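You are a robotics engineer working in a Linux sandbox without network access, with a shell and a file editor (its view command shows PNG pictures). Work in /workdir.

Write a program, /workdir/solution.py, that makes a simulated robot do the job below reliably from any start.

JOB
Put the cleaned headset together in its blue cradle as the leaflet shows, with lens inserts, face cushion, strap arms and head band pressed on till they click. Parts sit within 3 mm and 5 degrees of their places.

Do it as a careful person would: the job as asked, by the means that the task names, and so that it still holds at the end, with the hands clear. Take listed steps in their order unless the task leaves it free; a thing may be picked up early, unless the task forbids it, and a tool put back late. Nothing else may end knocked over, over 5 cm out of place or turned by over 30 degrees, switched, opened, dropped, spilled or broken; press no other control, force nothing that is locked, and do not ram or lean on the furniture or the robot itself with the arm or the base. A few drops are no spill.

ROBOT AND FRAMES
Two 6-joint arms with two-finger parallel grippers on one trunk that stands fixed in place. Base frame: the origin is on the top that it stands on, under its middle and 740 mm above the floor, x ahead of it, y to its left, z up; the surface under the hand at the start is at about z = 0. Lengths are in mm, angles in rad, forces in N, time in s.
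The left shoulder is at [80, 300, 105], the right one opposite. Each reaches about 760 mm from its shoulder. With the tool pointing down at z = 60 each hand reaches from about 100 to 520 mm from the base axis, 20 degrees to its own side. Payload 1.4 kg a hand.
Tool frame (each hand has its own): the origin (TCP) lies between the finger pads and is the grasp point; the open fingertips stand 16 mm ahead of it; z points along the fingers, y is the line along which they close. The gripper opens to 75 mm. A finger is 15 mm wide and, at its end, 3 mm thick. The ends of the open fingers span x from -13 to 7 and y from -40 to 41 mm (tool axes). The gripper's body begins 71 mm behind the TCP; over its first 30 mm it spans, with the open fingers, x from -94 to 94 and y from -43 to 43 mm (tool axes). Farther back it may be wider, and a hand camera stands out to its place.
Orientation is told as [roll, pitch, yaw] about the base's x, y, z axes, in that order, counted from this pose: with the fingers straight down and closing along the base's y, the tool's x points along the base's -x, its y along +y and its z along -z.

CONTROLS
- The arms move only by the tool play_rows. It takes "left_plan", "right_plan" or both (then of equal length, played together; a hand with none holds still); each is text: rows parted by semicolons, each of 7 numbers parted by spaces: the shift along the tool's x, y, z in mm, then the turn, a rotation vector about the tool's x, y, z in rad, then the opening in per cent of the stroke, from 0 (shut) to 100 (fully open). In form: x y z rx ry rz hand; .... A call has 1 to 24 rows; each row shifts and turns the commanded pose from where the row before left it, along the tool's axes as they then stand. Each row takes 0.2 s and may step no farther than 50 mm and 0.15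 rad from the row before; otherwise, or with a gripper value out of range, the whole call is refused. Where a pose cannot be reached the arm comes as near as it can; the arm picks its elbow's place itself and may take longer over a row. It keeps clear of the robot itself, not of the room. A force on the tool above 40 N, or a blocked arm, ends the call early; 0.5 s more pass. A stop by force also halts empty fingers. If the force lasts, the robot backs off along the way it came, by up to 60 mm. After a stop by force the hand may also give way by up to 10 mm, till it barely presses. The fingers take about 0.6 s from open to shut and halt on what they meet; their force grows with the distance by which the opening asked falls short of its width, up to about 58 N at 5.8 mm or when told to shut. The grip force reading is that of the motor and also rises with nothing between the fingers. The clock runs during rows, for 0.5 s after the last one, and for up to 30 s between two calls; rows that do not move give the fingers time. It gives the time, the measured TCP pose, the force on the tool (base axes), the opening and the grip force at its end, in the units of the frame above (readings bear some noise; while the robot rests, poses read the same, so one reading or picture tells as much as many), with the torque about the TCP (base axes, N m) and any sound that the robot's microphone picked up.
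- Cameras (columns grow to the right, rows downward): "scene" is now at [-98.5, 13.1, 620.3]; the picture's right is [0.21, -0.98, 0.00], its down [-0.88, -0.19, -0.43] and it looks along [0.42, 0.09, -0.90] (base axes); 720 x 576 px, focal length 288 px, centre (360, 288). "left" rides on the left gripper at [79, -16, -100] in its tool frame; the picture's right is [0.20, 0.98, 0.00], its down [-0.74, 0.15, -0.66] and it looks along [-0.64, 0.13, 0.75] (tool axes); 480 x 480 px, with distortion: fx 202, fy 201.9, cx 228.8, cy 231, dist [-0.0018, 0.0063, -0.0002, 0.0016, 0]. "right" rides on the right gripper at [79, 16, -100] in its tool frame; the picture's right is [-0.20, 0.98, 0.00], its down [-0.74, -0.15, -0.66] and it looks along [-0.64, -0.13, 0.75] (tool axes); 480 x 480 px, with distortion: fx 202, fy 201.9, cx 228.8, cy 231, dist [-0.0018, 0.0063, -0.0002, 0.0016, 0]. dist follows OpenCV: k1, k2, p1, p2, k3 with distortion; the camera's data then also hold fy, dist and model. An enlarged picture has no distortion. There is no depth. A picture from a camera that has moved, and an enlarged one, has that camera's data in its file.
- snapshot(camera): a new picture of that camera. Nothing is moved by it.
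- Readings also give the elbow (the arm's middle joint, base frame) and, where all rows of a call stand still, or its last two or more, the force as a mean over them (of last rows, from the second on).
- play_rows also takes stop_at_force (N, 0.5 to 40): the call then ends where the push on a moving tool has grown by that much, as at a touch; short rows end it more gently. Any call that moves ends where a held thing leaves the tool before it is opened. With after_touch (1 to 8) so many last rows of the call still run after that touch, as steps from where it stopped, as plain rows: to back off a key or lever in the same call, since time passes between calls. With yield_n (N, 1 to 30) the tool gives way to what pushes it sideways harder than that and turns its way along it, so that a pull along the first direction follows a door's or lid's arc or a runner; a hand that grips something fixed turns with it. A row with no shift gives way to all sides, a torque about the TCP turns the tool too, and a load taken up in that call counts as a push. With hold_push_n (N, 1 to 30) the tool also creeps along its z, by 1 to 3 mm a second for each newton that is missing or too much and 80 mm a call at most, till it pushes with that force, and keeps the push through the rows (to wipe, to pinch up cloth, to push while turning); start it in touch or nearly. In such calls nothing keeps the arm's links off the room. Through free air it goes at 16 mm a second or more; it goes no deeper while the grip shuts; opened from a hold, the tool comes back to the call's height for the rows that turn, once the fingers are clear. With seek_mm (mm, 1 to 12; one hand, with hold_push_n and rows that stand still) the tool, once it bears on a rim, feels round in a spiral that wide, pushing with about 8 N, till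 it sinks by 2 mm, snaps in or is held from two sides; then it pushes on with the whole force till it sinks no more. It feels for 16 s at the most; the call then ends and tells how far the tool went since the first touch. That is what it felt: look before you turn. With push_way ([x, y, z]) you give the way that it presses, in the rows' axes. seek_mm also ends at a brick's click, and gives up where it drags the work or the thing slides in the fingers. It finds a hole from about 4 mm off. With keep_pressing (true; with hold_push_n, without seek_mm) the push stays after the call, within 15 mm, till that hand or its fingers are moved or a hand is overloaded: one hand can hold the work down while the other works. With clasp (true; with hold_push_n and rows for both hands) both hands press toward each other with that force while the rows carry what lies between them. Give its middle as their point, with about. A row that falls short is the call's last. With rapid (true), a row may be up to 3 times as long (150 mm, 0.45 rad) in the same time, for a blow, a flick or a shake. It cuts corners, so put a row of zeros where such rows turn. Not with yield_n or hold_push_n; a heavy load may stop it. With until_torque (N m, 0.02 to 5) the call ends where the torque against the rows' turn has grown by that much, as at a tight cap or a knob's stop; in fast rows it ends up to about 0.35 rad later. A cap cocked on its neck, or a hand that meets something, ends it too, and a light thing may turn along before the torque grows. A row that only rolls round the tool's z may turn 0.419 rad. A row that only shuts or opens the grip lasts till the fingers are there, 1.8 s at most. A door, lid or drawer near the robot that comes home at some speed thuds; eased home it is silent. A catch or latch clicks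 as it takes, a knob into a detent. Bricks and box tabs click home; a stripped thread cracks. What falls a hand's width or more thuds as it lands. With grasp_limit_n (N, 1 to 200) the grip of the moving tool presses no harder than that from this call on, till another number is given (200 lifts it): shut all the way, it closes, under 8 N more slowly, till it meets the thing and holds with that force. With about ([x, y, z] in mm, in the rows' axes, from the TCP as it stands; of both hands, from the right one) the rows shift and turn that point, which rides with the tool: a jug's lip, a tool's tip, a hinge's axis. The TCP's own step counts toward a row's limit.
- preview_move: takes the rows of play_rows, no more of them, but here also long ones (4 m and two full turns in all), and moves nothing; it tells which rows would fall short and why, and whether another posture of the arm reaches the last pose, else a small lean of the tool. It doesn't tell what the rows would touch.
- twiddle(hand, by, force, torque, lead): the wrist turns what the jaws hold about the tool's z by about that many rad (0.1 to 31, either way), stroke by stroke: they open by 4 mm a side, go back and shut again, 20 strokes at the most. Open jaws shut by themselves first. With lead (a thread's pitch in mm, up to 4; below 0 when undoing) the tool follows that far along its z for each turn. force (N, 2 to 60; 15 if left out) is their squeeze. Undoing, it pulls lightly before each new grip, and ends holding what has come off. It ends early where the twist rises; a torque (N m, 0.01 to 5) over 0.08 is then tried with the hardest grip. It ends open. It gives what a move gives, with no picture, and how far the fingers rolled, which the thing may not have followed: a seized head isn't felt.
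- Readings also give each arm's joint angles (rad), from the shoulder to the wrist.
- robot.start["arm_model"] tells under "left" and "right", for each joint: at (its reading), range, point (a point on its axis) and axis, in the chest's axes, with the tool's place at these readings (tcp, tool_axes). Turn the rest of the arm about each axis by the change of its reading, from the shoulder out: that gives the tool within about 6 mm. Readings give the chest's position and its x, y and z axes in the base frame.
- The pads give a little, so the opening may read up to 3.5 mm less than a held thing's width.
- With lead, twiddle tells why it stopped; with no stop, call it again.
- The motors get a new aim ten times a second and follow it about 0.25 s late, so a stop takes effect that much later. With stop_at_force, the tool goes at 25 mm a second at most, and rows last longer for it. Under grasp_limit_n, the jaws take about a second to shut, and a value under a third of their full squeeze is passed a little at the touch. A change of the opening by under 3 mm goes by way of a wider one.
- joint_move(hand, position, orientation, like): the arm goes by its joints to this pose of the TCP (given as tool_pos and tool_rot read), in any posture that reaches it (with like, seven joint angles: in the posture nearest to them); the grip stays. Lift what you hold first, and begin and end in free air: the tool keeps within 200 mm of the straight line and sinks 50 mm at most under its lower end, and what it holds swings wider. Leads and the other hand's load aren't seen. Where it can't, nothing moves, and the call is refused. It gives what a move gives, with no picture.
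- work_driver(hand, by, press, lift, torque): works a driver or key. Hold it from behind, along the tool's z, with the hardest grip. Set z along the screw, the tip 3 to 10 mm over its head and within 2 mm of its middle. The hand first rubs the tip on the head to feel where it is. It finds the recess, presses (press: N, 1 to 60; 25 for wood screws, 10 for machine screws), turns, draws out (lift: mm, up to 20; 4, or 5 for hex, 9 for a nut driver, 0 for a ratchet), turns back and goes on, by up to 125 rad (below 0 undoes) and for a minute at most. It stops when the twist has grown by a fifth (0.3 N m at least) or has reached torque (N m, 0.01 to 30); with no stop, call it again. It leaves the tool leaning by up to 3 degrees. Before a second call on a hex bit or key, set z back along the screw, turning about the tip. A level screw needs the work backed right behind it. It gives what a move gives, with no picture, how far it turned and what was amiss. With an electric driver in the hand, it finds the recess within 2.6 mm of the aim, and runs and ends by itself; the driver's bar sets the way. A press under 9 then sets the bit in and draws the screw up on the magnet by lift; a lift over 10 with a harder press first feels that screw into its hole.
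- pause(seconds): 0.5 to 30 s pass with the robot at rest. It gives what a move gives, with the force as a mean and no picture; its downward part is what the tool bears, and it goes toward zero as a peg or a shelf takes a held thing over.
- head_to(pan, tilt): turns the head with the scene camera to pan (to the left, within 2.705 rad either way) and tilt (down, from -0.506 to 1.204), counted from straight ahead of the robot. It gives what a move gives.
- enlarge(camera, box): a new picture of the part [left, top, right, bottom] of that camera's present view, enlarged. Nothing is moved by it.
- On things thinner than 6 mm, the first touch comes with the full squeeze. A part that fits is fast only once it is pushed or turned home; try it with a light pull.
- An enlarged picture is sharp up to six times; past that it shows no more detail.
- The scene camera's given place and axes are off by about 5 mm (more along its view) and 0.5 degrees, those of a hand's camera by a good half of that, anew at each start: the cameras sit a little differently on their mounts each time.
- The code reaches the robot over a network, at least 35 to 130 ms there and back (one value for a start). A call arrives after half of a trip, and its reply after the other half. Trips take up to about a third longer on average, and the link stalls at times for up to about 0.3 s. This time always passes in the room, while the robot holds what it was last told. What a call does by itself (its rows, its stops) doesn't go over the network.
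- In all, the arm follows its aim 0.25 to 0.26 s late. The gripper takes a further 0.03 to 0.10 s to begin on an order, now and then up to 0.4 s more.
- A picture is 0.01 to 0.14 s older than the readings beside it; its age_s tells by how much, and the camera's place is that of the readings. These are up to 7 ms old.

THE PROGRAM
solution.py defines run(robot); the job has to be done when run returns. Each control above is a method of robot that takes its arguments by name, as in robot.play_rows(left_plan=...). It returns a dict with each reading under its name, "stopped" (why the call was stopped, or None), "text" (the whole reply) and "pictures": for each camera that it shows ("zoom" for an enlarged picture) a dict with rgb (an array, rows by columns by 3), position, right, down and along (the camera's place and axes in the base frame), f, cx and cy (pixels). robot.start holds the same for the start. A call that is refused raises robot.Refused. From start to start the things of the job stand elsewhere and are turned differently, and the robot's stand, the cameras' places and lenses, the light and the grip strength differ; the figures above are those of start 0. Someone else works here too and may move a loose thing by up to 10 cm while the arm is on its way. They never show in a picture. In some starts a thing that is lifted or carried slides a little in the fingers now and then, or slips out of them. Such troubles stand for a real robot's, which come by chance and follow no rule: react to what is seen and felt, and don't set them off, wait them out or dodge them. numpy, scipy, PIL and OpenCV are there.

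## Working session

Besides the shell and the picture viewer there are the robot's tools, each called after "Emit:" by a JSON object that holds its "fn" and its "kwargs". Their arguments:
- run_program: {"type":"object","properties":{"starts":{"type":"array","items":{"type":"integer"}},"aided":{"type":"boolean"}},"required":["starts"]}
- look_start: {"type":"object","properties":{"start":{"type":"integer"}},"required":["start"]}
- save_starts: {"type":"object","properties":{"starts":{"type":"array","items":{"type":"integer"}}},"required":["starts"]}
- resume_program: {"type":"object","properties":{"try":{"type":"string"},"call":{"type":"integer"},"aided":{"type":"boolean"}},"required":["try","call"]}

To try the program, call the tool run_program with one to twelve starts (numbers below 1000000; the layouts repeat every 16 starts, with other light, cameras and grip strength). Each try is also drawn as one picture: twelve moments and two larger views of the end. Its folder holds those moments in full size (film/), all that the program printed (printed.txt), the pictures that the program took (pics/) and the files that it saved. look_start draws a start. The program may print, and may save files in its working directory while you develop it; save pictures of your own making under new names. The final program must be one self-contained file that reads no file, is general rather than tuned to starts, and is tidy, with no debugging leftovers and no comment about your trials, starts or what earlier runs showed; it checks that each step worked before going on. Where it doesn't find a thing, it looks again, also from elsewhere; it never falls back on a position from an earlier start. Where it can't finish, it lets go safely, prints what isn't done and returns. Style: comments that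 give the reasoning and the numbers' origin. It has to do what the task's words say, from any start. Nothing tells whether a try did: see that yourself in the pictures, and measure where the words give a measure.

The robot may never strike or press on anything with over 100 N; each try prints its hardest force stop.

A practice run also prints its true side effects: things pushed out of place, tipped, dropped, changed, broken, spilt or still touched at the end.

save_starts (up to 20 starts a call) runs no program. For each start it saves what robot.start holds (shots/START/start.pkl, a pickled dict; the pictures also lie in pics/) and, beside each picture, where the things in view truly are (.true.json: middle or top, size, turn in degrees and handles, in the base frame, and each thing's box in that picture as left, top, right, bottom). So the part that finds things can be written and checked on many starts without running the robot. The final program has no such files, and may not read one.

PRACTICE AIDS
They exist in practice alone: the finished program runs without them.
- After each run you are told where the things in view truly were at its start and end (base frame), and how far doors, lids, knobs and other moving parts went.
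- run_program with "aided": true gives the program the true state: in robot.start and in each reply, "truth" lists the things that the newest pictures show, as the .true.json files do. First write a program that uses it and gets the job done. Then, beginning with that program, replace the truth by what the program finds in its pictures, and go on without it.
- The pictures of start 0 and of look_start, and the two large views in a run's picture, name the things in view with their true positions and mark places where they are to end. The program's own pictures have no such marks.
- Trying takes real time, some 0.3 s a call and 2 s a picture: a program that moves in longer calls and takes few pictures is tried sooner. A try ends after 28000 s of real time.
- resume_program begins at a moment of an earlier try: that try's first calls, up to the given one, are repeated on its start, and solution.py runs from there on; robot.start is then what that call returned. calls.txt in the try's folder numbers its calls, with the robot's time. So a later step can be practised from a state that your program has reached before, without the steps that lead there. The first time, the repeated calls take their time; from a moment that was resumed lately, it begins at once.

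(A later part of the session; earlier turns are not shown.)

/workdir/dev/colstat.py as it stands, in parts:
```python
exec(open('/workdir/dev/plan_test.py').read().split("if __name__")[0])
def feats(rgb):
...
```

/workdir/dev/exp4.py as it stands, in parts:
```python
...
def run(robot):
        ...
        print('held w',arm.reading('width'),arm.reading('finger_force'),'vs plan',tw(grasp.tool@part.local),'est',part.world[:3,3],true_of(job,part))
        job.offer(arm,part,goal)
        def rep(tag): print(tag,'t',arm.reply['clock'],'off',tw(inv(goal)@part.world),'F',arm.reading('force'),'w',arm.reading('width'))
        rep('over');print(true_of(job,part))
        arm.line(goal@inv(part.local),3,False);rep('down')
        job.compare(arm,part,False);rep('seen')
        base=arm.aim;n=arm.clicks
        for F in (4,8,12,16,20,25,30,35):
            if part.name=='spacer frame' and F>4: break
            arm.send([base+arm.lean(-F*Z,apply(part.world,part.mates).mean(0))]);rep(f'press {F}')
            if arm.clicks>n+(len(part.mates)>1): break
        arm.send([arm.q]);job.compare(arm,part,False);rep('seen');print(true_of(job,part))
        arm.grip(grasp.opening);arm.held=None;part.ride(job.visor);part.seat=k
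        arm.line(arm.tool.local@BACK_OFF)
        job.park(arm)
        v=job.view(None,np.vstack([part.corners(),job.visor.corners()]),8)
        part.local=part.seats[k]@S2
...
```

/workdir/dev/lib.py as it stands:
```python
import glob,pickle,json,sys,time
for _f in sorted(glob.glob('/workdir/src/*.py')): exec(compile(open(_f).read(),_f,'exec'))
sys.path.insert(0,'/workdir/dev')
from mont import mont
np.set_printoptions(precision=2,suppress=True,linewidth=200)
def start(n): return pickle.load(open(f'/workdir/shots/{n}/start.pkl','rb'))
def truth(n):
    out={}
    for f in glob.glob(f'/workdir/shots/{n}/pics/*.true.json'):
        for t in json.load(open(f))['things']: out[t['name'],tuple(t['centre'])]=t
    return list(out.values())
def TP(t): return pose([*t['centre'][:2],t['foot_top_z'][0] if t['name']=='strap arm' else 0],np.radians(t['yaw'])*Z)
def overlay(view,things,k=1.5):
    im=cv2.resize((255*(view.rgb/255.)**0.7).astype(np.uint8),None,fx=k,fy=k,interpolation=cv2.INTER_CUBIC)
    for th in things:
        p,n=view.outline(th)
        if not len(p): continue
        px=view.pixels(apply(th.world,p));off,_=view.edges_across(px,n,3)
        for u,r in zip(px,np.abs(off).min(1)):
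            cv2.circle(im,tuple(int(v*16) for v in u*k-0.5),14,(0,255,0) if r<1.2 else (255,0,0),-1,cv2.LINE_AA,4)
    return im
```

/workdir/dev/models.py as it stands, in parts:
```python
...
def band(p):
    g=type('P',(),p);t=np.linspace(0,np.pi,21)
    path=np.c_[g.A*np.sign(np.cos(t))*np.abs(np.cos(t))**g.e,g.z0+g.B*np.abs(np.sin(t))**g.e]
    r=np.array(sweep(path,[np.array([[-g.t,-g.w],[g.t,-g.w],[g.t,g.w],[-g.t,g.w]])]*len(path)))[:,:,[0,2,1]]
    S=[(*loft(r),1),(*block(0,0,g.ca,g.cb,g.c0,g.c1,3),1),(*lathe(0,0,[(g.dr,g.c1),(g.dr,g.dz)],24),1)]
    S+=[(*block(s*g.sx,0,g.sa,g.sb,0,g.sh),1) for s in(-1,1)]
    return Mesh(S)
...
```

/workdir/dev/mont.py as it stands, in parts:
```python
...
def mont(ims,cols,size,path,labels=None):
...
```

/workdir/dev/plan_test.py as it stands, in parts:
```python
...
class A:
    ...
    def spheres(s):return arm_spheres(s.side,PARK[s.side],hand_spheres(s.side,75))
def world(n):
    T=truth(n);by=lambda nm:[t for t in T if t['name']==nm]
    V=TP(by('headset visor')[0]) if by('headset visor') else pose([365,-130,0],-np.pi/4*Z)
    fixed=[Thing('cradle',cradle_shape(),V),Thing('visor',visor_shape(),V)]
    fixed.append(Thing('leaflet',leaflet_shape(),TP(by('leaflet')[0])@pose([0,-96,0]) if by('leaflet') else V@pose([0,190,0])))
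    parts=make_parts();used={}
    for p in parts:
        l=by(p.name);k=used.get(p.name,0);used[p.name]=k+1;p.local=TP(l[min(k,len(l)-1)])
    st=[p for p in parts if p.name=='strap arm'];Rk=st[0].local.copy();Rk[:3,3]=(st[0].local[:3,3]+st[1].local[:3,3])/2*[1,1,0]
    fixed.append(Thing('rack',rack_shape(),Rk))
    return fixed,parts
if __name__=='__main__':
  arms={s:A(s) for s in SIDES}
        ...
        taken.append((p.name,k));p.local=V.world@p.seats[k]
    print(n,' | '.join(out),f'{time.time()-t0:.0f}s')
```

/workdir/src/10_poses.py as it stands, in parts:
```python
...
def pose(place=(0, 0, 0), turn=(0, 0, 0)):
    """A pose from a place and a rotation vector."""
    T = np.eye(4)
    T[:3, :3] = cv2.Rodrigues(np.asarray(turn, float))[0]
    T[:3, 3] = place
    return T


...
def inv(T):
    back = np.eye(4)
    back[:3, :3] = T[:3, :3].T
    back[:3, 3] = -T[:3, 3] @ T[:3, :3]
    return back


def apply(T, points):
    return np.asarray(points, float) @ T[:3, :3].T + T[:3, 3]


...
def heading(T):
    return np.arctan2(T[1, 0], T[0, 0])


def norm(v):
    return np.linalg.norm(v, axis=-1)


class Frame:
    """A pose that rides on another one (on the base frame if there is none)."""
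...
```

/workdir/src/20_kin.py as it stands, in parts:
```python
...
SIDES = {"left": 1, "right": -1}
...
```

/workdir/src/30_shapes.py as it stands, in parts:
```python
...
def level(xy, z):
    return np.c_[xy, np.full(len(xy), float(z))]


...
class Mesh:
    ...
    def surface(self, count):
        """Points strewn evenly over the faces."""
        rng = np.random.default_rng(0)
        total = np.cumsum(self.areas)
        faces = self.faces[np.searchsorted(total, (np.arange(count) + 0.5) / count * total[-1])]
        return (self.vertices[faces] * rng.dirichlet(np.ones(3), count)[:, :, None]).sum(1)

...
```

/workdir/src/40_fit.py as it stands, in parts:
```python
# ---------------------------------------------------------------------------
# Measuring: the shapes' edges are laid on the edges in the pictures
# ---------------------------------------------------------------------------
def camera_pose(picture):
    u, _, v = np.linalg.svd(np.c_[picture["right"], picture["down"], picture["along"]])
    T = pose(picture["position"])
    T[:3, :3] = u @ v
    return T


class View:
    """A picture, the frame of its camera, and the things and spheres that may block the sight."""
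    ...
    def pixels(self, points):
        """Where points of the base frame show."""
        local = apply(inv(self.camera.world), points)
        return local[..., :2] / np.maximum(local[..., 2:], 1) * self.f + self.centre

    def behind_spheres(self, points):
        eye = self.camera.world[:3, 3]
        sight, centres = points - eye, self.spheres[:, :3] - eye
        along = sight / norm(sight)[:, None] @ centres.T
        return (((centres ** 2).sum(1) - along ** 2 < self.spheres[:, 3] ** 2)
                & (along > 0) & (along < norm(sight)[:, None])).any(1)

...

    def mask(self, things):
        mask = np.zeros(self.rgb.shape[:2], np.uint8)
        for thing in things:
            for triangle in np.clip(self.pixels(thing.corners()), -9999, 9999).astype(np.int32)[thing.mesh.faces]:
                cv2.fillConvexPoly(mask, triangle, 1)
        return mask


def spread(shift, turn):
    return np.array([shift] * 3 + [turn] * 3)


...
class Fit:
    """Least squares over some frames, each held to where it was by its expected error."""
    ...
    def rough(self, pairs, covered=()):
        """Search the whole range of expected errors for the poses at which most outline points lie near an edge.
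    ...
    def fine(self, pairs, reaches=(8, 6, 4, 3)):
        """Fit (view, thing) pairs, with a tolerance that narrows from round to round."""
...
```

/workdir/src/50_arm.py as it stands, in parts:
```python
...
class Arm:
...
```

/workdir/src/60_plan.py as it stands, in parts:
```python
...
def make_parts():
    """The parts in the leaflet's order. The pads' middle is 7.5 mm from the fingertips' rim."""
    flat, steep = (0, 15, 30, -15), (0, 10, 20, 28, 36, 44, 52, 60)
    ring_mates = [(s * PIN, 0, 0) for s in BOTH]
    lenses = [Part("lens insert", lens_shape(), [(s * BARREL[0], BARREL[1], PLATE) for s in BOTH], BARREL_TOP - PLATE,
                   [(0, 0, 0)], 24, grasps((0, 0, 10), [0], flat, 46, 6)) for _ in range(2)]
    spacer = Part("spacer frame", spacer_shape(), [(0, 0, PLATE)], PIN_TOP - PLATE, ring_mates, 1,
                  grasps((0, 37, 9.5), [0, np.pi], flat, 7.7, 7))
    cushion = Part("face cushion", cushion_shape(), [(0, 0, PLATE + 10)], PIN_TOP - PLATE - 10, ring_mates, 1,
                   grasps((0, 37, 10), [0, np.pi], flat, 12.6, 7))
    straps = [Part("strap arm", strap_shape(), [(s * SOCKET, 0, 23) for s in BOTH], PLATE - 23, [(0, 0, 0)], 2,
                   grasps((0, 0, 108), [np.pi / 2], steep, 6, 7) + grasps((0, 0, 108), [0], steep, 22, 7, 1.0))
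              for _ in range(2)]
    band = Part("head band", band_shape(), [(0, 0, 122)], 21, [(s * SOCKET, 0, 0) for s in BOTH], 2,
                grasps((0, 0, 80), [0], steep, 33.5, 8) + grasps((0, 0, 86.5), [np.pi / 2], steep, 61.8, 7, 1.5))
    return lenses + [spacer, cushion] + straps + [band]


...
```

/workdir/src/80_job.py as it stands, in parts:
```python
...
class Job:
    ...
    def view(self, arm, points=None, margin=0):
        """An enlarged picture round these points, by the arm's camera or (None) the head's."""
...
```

View /workdir/pics/v.png

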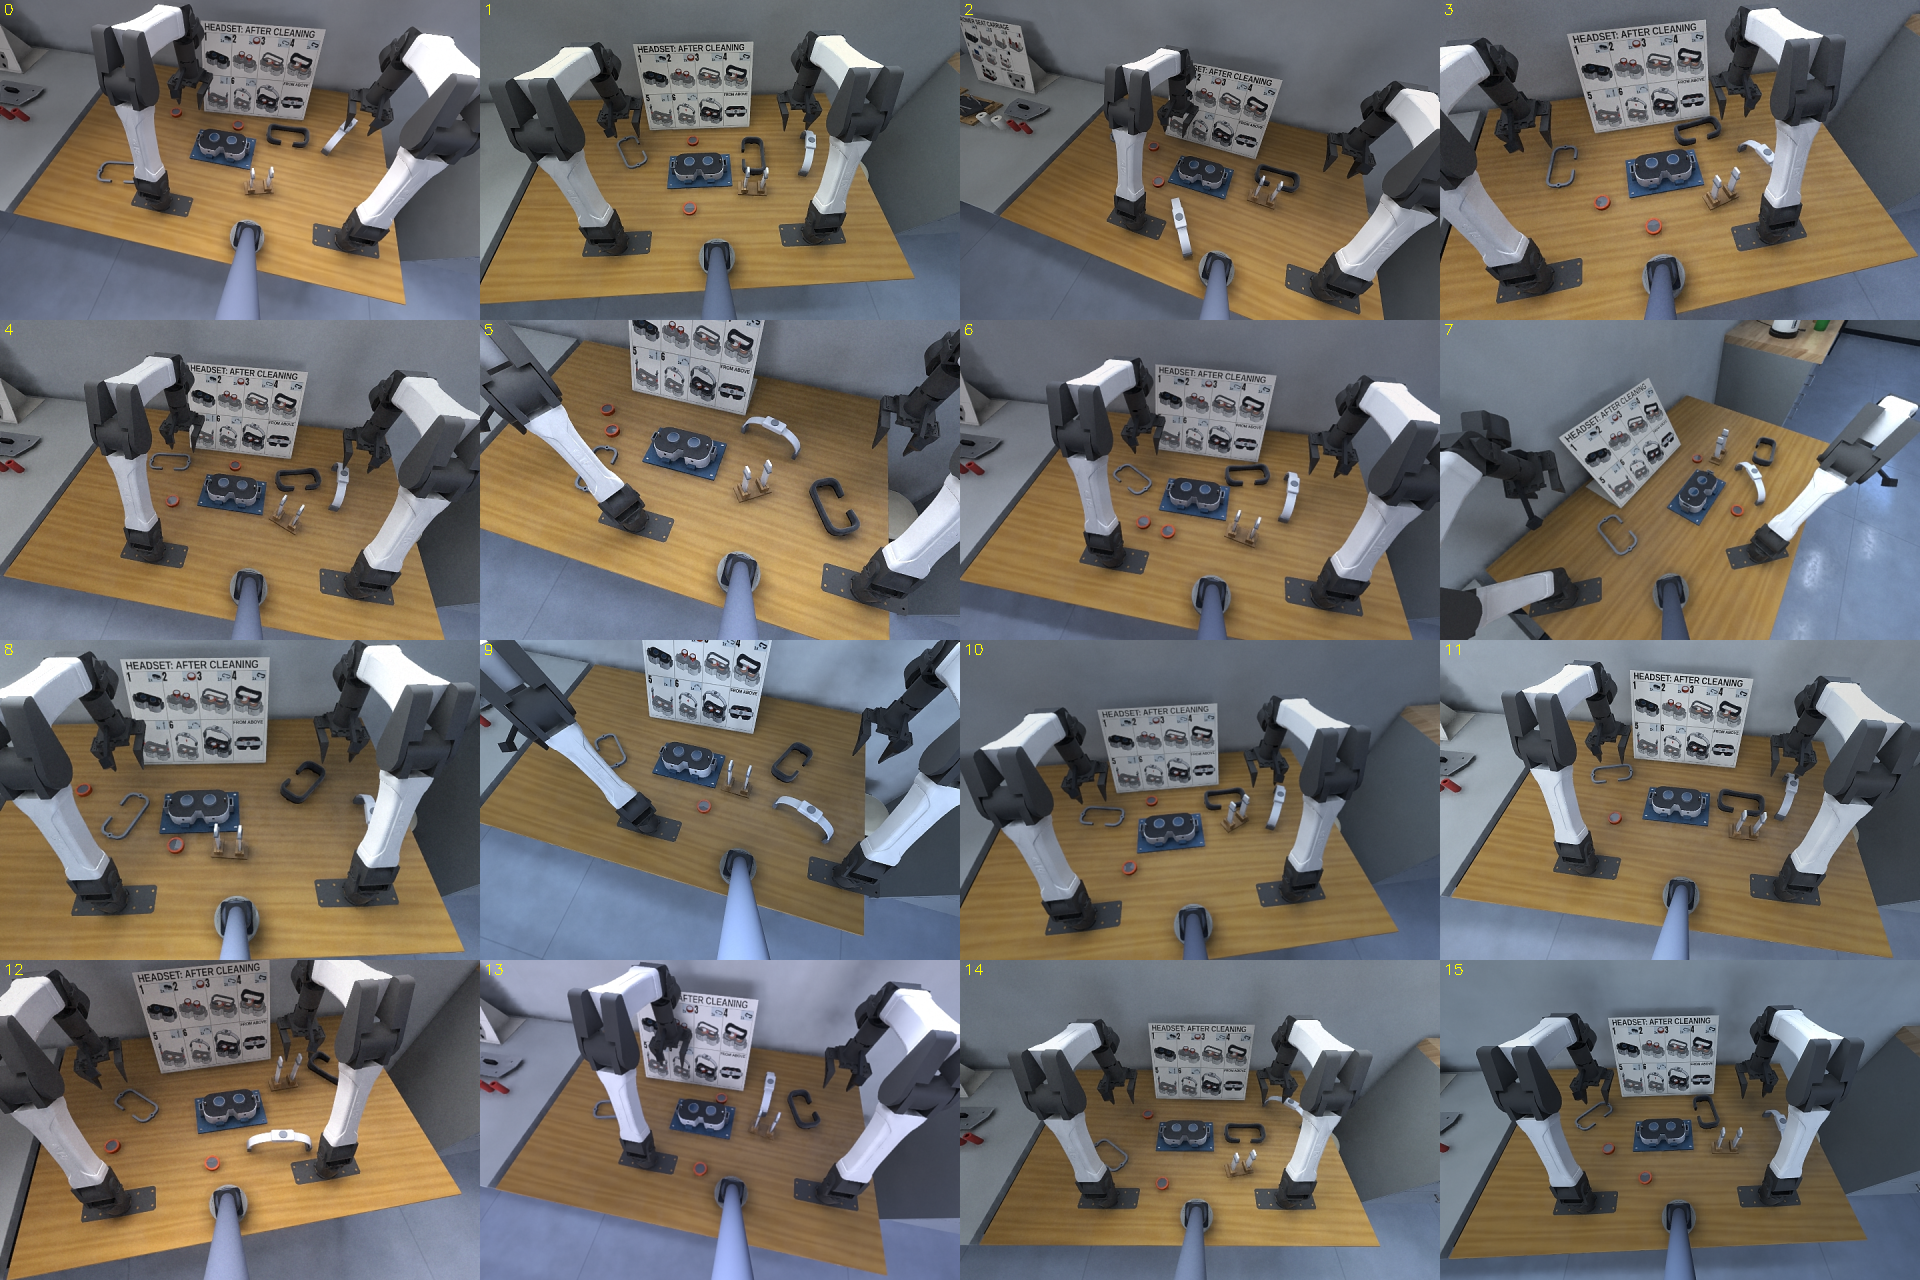

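```bash
cd /workdir
cat > src/70_find.py <<'E'
# ---------------------------------------------------------------------------
# Finding: where in a picture a thing may be, by its colour and shape
# ---------------------------------------------------------------------------

CELL = 4  # mm, of the maps of the table


def colours(view):
    """How much each pixel looks like each material, from 0 to 1.

    Colours are ratios to the table's wood, which cancels the light and the camera's cast. In logarithms,
    red over green is +0.4 on the lens rings and -0.5 on the cradle; blue over red is +0.6 on all grey
    things; brightness is -0.6 on the cushion, about 0 on the spacer and +0.3 or more on straps and band.
    """
    def ramp(values, none, full):
        return np.clip((values - none) / (full - none), 0, 1)

    r, g, b = np.log(view.smooth + 8).transpose(2, 0, 1)
    tones = np.array([r - g, b - r, (r + g + b) / 3])
    wood = tones[1] <= max(-0.2, tones[1].min())
    red, blue, light = tones - np.median(tones[:, wood], axis=1)[:, None, None]
    cradle = ramp(red, -0.3, -0.42) * ramp(blue, 0.6, 0.9)
    grey = ramp(blue, 0.15, 0.5) * (1 - cradle)
    return {"orange": ramp(red, 0.1, 0.3), "blue": cradle, "black": grey * ramp(light, -0.1, -0.45),
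            "grey": grey * ramp(light, -0.7, -0.4), "white": grey * ramp(light, -0.25, 0.15),
            "wood": ramp(np.abs(blue), 0.3, 0.15) * ramp(np.abs(red), 0.2, 0.1)}


def candidates(view, thing, covered, low, high):
    """The likeliest poses of a thing between two corners of the table, with scores, best first.

    The picture is laid flat at each height of the thing. A pose scores where the points of the
    thing's surface fall on its colour more than their surroundings do.
    """
    clear = 1 - np.float32(view.mask(covered, True))
    likeness = np.float32(colours(view)[thing.colour]) * clear
    points = thing.mesh.surface(90) + thing.stand * Z
    rim = int(norm(points[:, :2]).max() / CELL) + 2
    grid = np.stack(np.meshgrid(*(np.arange(a - rim * CELL, b + rim * CELL, CELL) for a, b in zip(low, high)), indexing="ij"), -1)
    heights = np.round(points[:, 2] / 6) * 6
    layers = {}
    for z in set(heights):
        at = np.float32(view.pixels(np.dstack([grid, np.full(grid.shape[:2], z)])) - 0.5)
        value, seen = (cv2.remap(image, at, None, cv2.INTER_LINEAR) for image in (likeness, clear))
        layers[z] = value - seen * cv2.blur(value, (11, 11)) / (cv2.blur(seen, (11, 11)) + 0.01)
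    rows, columns = np.array(grid.shape[:2]) - 2 * rim
    yaws = np.arange(0, 2 * np.pi / len(thing.turns), 1.5 / rim)
    scores = np.zeros((len(yaws), rows, columns), np.float32)
    for score, yaw in zip(scores, yaws):
        for (i, j, _), z in zip(np.round(apply(pose(turn=yaw * Z), points) / CELL).astype(int) + rim, heights):
            score += layers[z][i:i + rows, j:j + columns]
    best, found = scores.max(0) / len(points), []
    for _ in range(4):
        i, j = np.unravel_index(best.argmax(), best.shape)
        found.append((best[i, j], pose([*grid[i + rim, j + rim], thing.stand], yaws[scores[:, i, j].argmax()] * Z)))
        best[max(i - 6, 0):i + 7, max(j - 6, 0):j + 7] = 0
    return found
E
python3 - <<'E'
import re
s=open('/workdir/src/40_fit.py').read()
s=s.replace('''    def mask(self, things):
        mask = np.zeros(self.rgb.shape[:2], np.uint8)
''','''    def mask(self, things, arms=False):
        mask = np.zeros(self.rgb.shape[:2], np.uint8)
        if arms:
            coarse = np.stack(np.meshgrid(*(np.arange(2, end, 4) for end in self.size)), -1)
            far = apply(self.camera.world, 2000 * level((coarse.reshape(-1, 2) - self.centre) / self.f, 1))
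            mask = cv2.resize(np.uint8(self.behind_spheres(far)).reshape(coarse.shape[:2]), mask.shape[::-1])
''')
open('/workdir/src/40_fit.py','w').write(s)
E
cat > dev/det_test.py <<'E'
exec(open('/workdir/dev/plan_test.py').read().split("if __name__")[0])
COL={'lens insert':'orange','spacer frame':'grey','face cushion':'black','strap arm':'white','head band':'white','cradle':'blue'}
class Rb: pass
for n in range(16):
    S=start(n);fixed,parts=world(n);rb=Rb();rb.start=S
    arms=[Arm(rb,s) for s in SIDES]
    cam=Frame(camera_pose(S['pictures']['scene']));v=View(S['pictures']['scene'],cam,[],np.vstack([a.spheres() for a in arms]))
    fixed[0].turns=[0,0];out=[];t0=time.time()
    for t in [fixed[0]]+parts:
        t.colour=COL[t.name];t.stand=8*(t.name=='strap arm')
        if t is fixed[0]: cov=[]
        else: cov=fixed[:3]
        c=candidates(v,t,cov,(0,-680),(620,680))
        if t is fixed[0]:
            P=[(v,x) for x in fixed[:2]];Fit({cam:spread(8,.01)}).rough(P).fine(P,(4,3))
        d=[norm(T[:2,3]-t.world[:2,3]) for s,T in c];k=int(np.argmin(d))
        dy=np.degrees(heading(inv(t.world)@c[k][1]));m=360/len(t.turns);dy=(dy+m/2)%m-m/2
        oth=max(s for i,(s,T) in enumerate(c) if all(norm(T[:2,3]-p.world[:2,3])>40 for p in parts+fixed[:1] if p.name==t.name)) if any(all(norm(T[:2,3]-p.world[:2,3])>40 for p in parts+fixed[:1] if p.name==t.name) for s,T in c) else 0
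        out.append(f'{t.name[:2]} #{k} {d[k]:.0f}/{dy:.0f} {c[k][0]:.2f}/{oth:.2f}'.replace('0.','.'))
    print(n,' | '.join(out),f'{time.time()-t0:.0f}s')
E
python3 dev/det_test.py
```

```text
0 cr #1 6/1 .13/.12 | le #2 6/2 .13/.00 | le #1 8/-6 .13/.00 | sp #0 1/-1 .31/.30 | fa #0 2/0 .38/.18 | st #1 5/-3 .54/.52 | st #0 6/-3 .58/.52 | he #0 9/2 .24/.23 1s
1 cr #0 3/16 .13/.12 | le #1 2/1 .17/.00 | le #0 4/-1 .17/.00 | sp #0 6/2 .46/.32 | fa #0 1/-0 .34/.19 | st #1 1/-15 .58/.51 | st #0 9/-15 .58/.51 | he #0 9/-5 .25/.20 2s
2 cr #1 6/1 .12/.12 | le #1 3/-2 .12/.00 | le #0 17/5 .13/.00 | sp #3 654/151 .20/.23 | fa #0 4/-0 .37/.18 | st #2 13/-18 .58/.61 | st #1 12/-18 .60/.61 | he #0 1/2 .31/.17 1s
3 cr #0 8/8 .16/.13 | le #0 2/5 .19/.00 | le #1 6/1 .19/.00 | sp #0 5/0 .47/.28 | fa #0 1/2 .34/.21 | st #0 8/-35 .48/.47 | st #1 12/-18 .48/.47 | he #3 27/-23 .13/.16 1s
4 cr #1 12/-2 .11/.12 | le #0 6/7 .15/.00 | le #1 2/5 .13/.00 | sp #0 6/1 .41/.23 | fa #0 1/4 .38/.22 | st #1 5/5 .60/.54 | st #0 7/5 .61/.54 | he #0 8/-2 .23/.20 2s
5 cr #1 10/8 .13/.13 | le #0 9/-5 .18/.00 | le #3 10/3 .13/.00 | sp #1 554/-114 .19/.31 | fa #0 1/-175 .36/.18 | st #1 7/-23 .55/.58 | st #2 10/-23 .53/.58 | he #0 6/-4 .21/.17 2s
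6 cr #0 16/1 .13/.12 | le #0 2/-3 .20/.00 | le #1 4/-6 .16/.00 | sp #0 4/3 .47/.33 | fa #0 2/0 .35/.16 | st #2 8/-8 .48/.57 | st #1 9/-8 .54/.57 | he #0 2/-0 .25/.19 2s
7 cr #3 29/-71 .10/.14 | le #1 38/5 .13/.09 | le #0 26/-4 .18/.09 | sp #0 21/-1 .56/.40 | fa #3 29/179 .16/.17 | st #3 25/-0 .30/.39 | st #2 32/-69 .32/.39 | he #0 18/7 .24/.21 1s
8 cr #1 11/33 .12/.12 | le #1 11/-3 .14/.00 | le #0 1/-7 .17/.00 | sp #0 4/180 .43/.19 | fa #0 2/-0 .34/.19 | st #2 7/19 .42/.45 | st #0 3/-15 .47/.45 | he #3 369/11 .13/.14 1s
9 cr #1 30/1 .11/.12 | le #0 2/-1 .14/.00 | le #0 2/-1 .14/.00 | sp #1 2/2 .29/.30 | fa #0 5/2 .37/.18 | st #0 1/17 .63/.43 | st #1 9/17 .60/.43 | he #0 7/-2 .26/.18 1s
10 cr #0 3/13 .13/.12 | le #1 12/7 .17/.00 | le #0 3/6 .19/.00 | sp #0 7/3 .48/.31 | fa #0 2/1 .31/.19 | st #2 12/-13 .48/.52 | st #3 14/-47 .41/.52 | he #0 9/-4 .24/.21 1s
11 cr #1 19/13 .12/.12 | le #0 16/7 .12/.00 | le #0 16/7 .12/.00 | sp #0 1/3 .45/.22 | fa #0 2/4 .39/.16 | st #0 5/-21 .55/.49 | st #1 5/-21 .51/.49 | he #0 12/-3 .22/.20 1s
12 cr #0 3/8 .17/.12 | le #1 6/-0 .17/.00 | le #0 1/6 .20/.00 | sp #0 1/1 .42/.21 | fa #3 21/-148 .15/.23 | st #0 17/-23 .57/.55 | st #3 18/-22 .40/.55 | he #0 3/-2 .28/.17 1s
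13 cr #1 18/25 .12/.12 | le #1 7/-6 .11/.00 | le #0 3/-6 .20/.00 | sp #0 4/-2 .22/.21 | fa #0 6/-4 .32/.18 | st #1 4/-10 .55/.00 | st #0 12/-10 .62/.00 | he #0 4/1 .28/.23 1s
14 cr #0 12/8 .13/.12 | le #0 5/0 .17/.00 | le #1 13/3 .13/.00 | sp #1 3/0 .33/.36 | fa #0 1/3 .37/.18 | st #1 2/-15 .51/.54 | st #2 4/-15 .49/.54 | he #3 5/-5 .14/.15 2s
15 cr #0 6/13 .14/.12 | le #0 5/2 .19/.00 | le #1 2/-3 .12/.00 | sp #0 6/-1 .39/.29 | fa #0 1/-1 .35/.19 | st #0 6/-18 .57/.44 | st #1 10/-18 .53/.44 | he #2 191/-26 .15/.18 2s
```

```bash
cd /workdir; cat > /tmp/b.py <<'E'
exec(open('/workdir/dev/plan_test.py').read().split("if __name__")[0])
class Rb: pass
ims=[]
for n in (5,10,13):
    S=start(n);rb=Rb();rb.start=S
    arms=[Arm(rb,s) for s in SIDES]
    cam=Frame(camera_pose(S['pictures']['scene']));v=View(S['pictures']['scene'],cam,[],np.vstack([a.spheres() for a in arms]))
    c=colours(v);m=v.mask([],True)
    im=v.rgb.copy();im[m>0]//=2
    A=np.dstack([c['orange'],c['white'],c['blue']]);B=np.dstack([c['black'],c['grey'],c['wood']])
    ims+=[x[80:420,100:620] for x in (im,np.uint8(A*255),np.uint8(B*255))]
mont(ims,3,(620,405),'/workdir/pics/v.png',list(range(9)))
E
python3 /tmp/b.py
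```

```text
(no output)
```

View /workdir/pics/v.png

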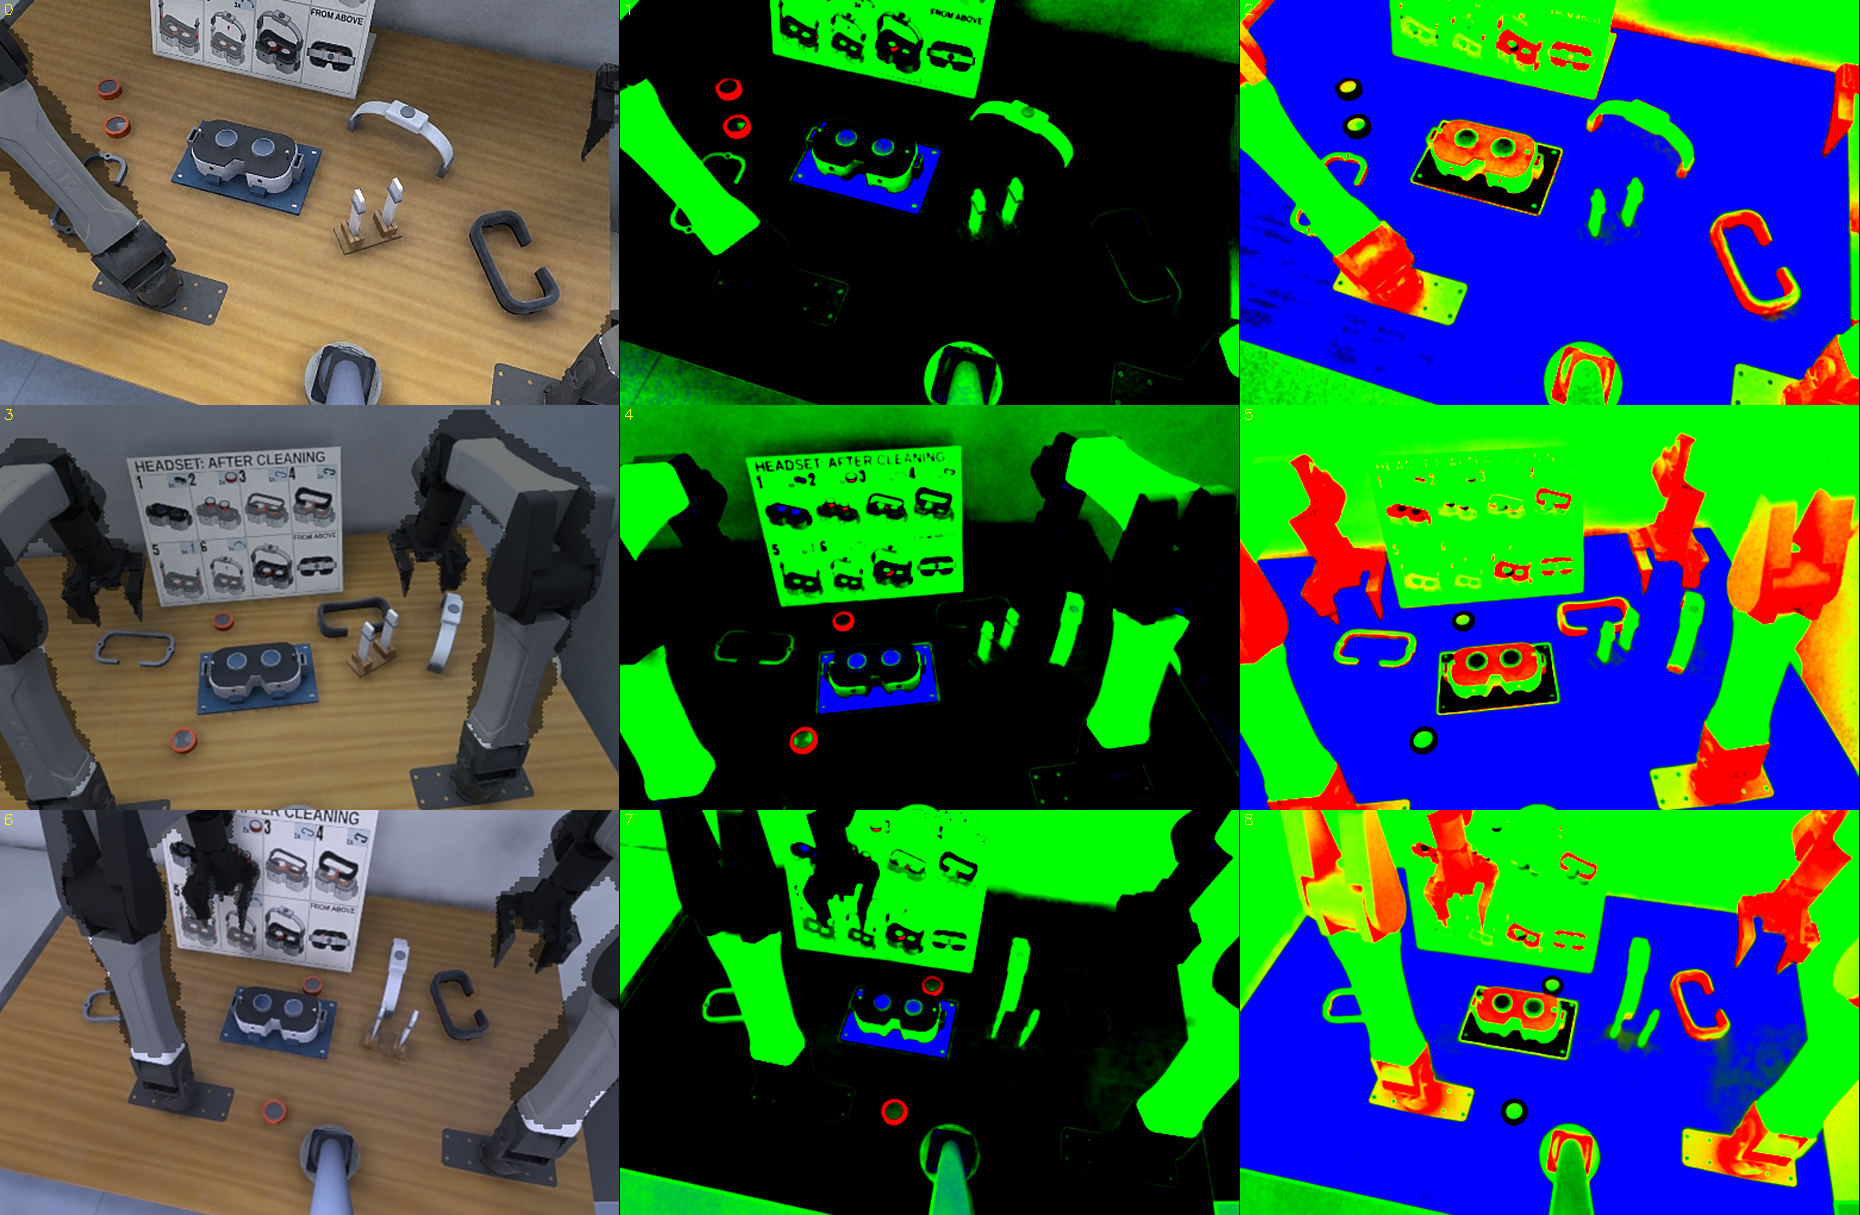

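```bash
cd /workdir; python3 - <<'E'
s=open('/workdir/src/70_find.py').read()
s=s.replace('''        layers[z] = value - seen * cv2.blur(value, (11, 11)) / (cv2.blur(seen, (11, 11)) + 0.01)''','''        layers[z] = value - seen * cv2.blur(value, around) / (cv2.blur(seen, around) + 0.01)''')
s=s.replace('''    layers = {}
''','''    layers, around = {}, (AROUND[thing.colour],) * 2
''')
s=s.replace('''CELL = 4  # mm, of the maps of the table
''','''CELL = 4  # mm, of the maps of the table
AROUND = {"orange": 41, "blue": 101, "black": 17, "grey": 11, "white": 17}  # cells: a few times a thing's thickness
''')
open('/workdir/src/70_find.py','w').write(s)
s=open('/workdir/dev/det_test.py').read()
s=s.replace("for t in [fixed[0]]+parts:","order=[parts[i] for i in (6,4,5,3,2,0,1)]\n    for t in [fixed[0]]+order:")
s=s.replace("else: cov=fixed[:3]","else: cov=fixed[:3]+order[:order.index(t)]")
open('/workdir/dev/det_test.py','w').write(s)
E
python3 dev/det_test.py
```

```text
0 cr #0 6/1 .40/.00 | he #1 9/2 .33/.35 | st #1 5/-3 .64/.55 | st #0 6/-3 .71/.55 | fa #0 2/0 .53/.23 | sp #0 1/-1 .31/.18 | le #3 13/2 .20/.00 | le #1 13/6 .27/.00 1s
1 cr #0 8/1 .43/.35 | he #0 9/-5 .39/.32 | st #1 1/-15 .67/.57 | st #0 9/-15 .69/.57 | fa #0 1/4 .45/.22 | sp #0 6/2 .46/.20 | le #1 2/1 .35/.00 | le #0 4/-1 .39/.00 1s
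2 cr #0 6/1 .40/.00 | he #0 1/2 .48/.27 | st #2 13/-18 .66/.67 | st #0 12/-18 .71/.67 | fa #0 2/3 .51/.23 | sp #2 409/166 .16/.20 | le #1 11/1 .29/.00 | le #0 17/5 .37/.00 2s
3 cr #0 8/8 .48/.33 | he #2 23/-23 .19/.23 | st #1 8/-35 .61/.53 | st #0 12/-18 .63/.53 | fa #0 1/2 .48/.27 | sp #0 5/0 .47/.20 | le #1 2/5 .38/.00 | le #0 6/1 .39/.00 2s
4 cr #0 13/1 .38/.33 | he #0 8/-2 .34/.32 | st #1 5/5 .70/.59 | st #0 7/5 .70/.59 | fa #0 1/4 .54/.28 | sp #0 6/1 .41/.20 | le #0 2/7 .37/.00 | le #0 6/5 .32/.00 2s
5 cr #0 10/8 .39/.35 | he #0 6/-4 .31/.24 | st #1 7/-23 .67/.63 | st #0 10/-23 .68/.63 | fa #0 1/-175 .50/.23 | sp #2 13/-9 .16/.18 | le #1 15/7 .37/.00 | le #0 16/0 .42/.00 1s
6 cr #1 12/8 .38/.35 | he #0 2/-3 .42/.32 | st #2 8/-8 .55/.65 | st #1 9/-8 .64/.65 | fa #0 2/4 .49/.22 | sp #0 4/3 .47/.22 | le #0 2/-3 .39/.00 | le #0 3/-3 .34/.00 1s
7 cr #0 71/-5 .45/.45 | he #0 18/7 .37/.33 | st #0 25/59 .47/.44 | st #1 32/-69 .44/.44 | fa #0 22/3 .24/.23 | sp #0 21/-1 .56/.25 | le #1 30/2 .34/.22 | le #0 21/-1 .43/.22 1s
8 cr #0 7/-4 .37/.32 | he #3 369/11 .16/.18 | st #1 7/19 .49/.48 | st #0 3/-15 .56/.48 | fa #0 2/-0 .48/.22 | sp #0 4/180 .43/.19 | le #1 10/-6 .27/.00 | le #0 1/-7 .37/.00 1s
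9 cr #0 22/1 .39/.36 | he #0 6/-2 .40/.27 | st #0 1/17 .72/.50 | st #0 9/17 .69/.50 | fa #0 5/2 .50/.24 | sp #0 2/2 .29/.18 | le #0 12/-1 .30/.00 | le #0 11/-1 .02/.01 1s
10 cr #0 3/13 .42/.34 | he #0 5/-1 .39/.33 | st #1 12/-13 .61/.59 | st #0 13/-47 .63/.59 | fa #0 2/1 .43/.25 | sp #0 7/3 .48/.20 | le #1 2/4 .39/.00 | le #0 3/6 .41/.00 1s
11 cr #1 17/-7 .37/.32 | he #0 12/-3 .33/.30 | st #0 5/-21 .67/.52 | st #0 5/-21 .64/.52 | fa #0 2/4 .53/.23 | sp #0 1/3 .45/.19 | le #0 16/7 .32/.00 | le #1 25/7 .00/.00 1s
12 cr #0 3/8 .47/.32 | he #0 3/-2 .43/.28 | st #3 14/-23 .46/.59 | st #1 18/-22 .47/.59 | fa #1 21/-148 .22/.31 | sp #0 1/1 .42/.20 | le #1 5/-0 .40/.00 | le #0 1/6 .40/.00 2s
13 cr #3 16/23 .30/.35 | he #0 4/1 .46/.38 | st #1 61/-10 .54/.47 | st #0 12/-10 .73/.47 | fa #0 6/-0 .47/.23 | sp #0 4/-2 .22/.18 | le #1 4/6 .27/.00 | le #0 3/-6 .43/.00 1s
14 cr #0 12/8 .40/.32 | he #0 5/-5 .22/.22 | st #0 2/-15 .67/.60 | st #0 4/-32 .66/.60 | fa #0 1/3 .51/.22 | sp #0 3/0 .33/.20 | le #0 2/-3 .38/.00 | le #0 13/3 .37/.00 2s
15 cr #0 6/13 .46/.37 | he #2 191/-26 .22/.23 | st #0 6/-18 .71/.49 | st #0 10/-18 .68/.49 | fa #0 1/-1 .47/.25 | sp #0 6/-1 .39/.19 | le #0 5/2 .40/.00 | le #0 15/0 .32/.00 1s
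```

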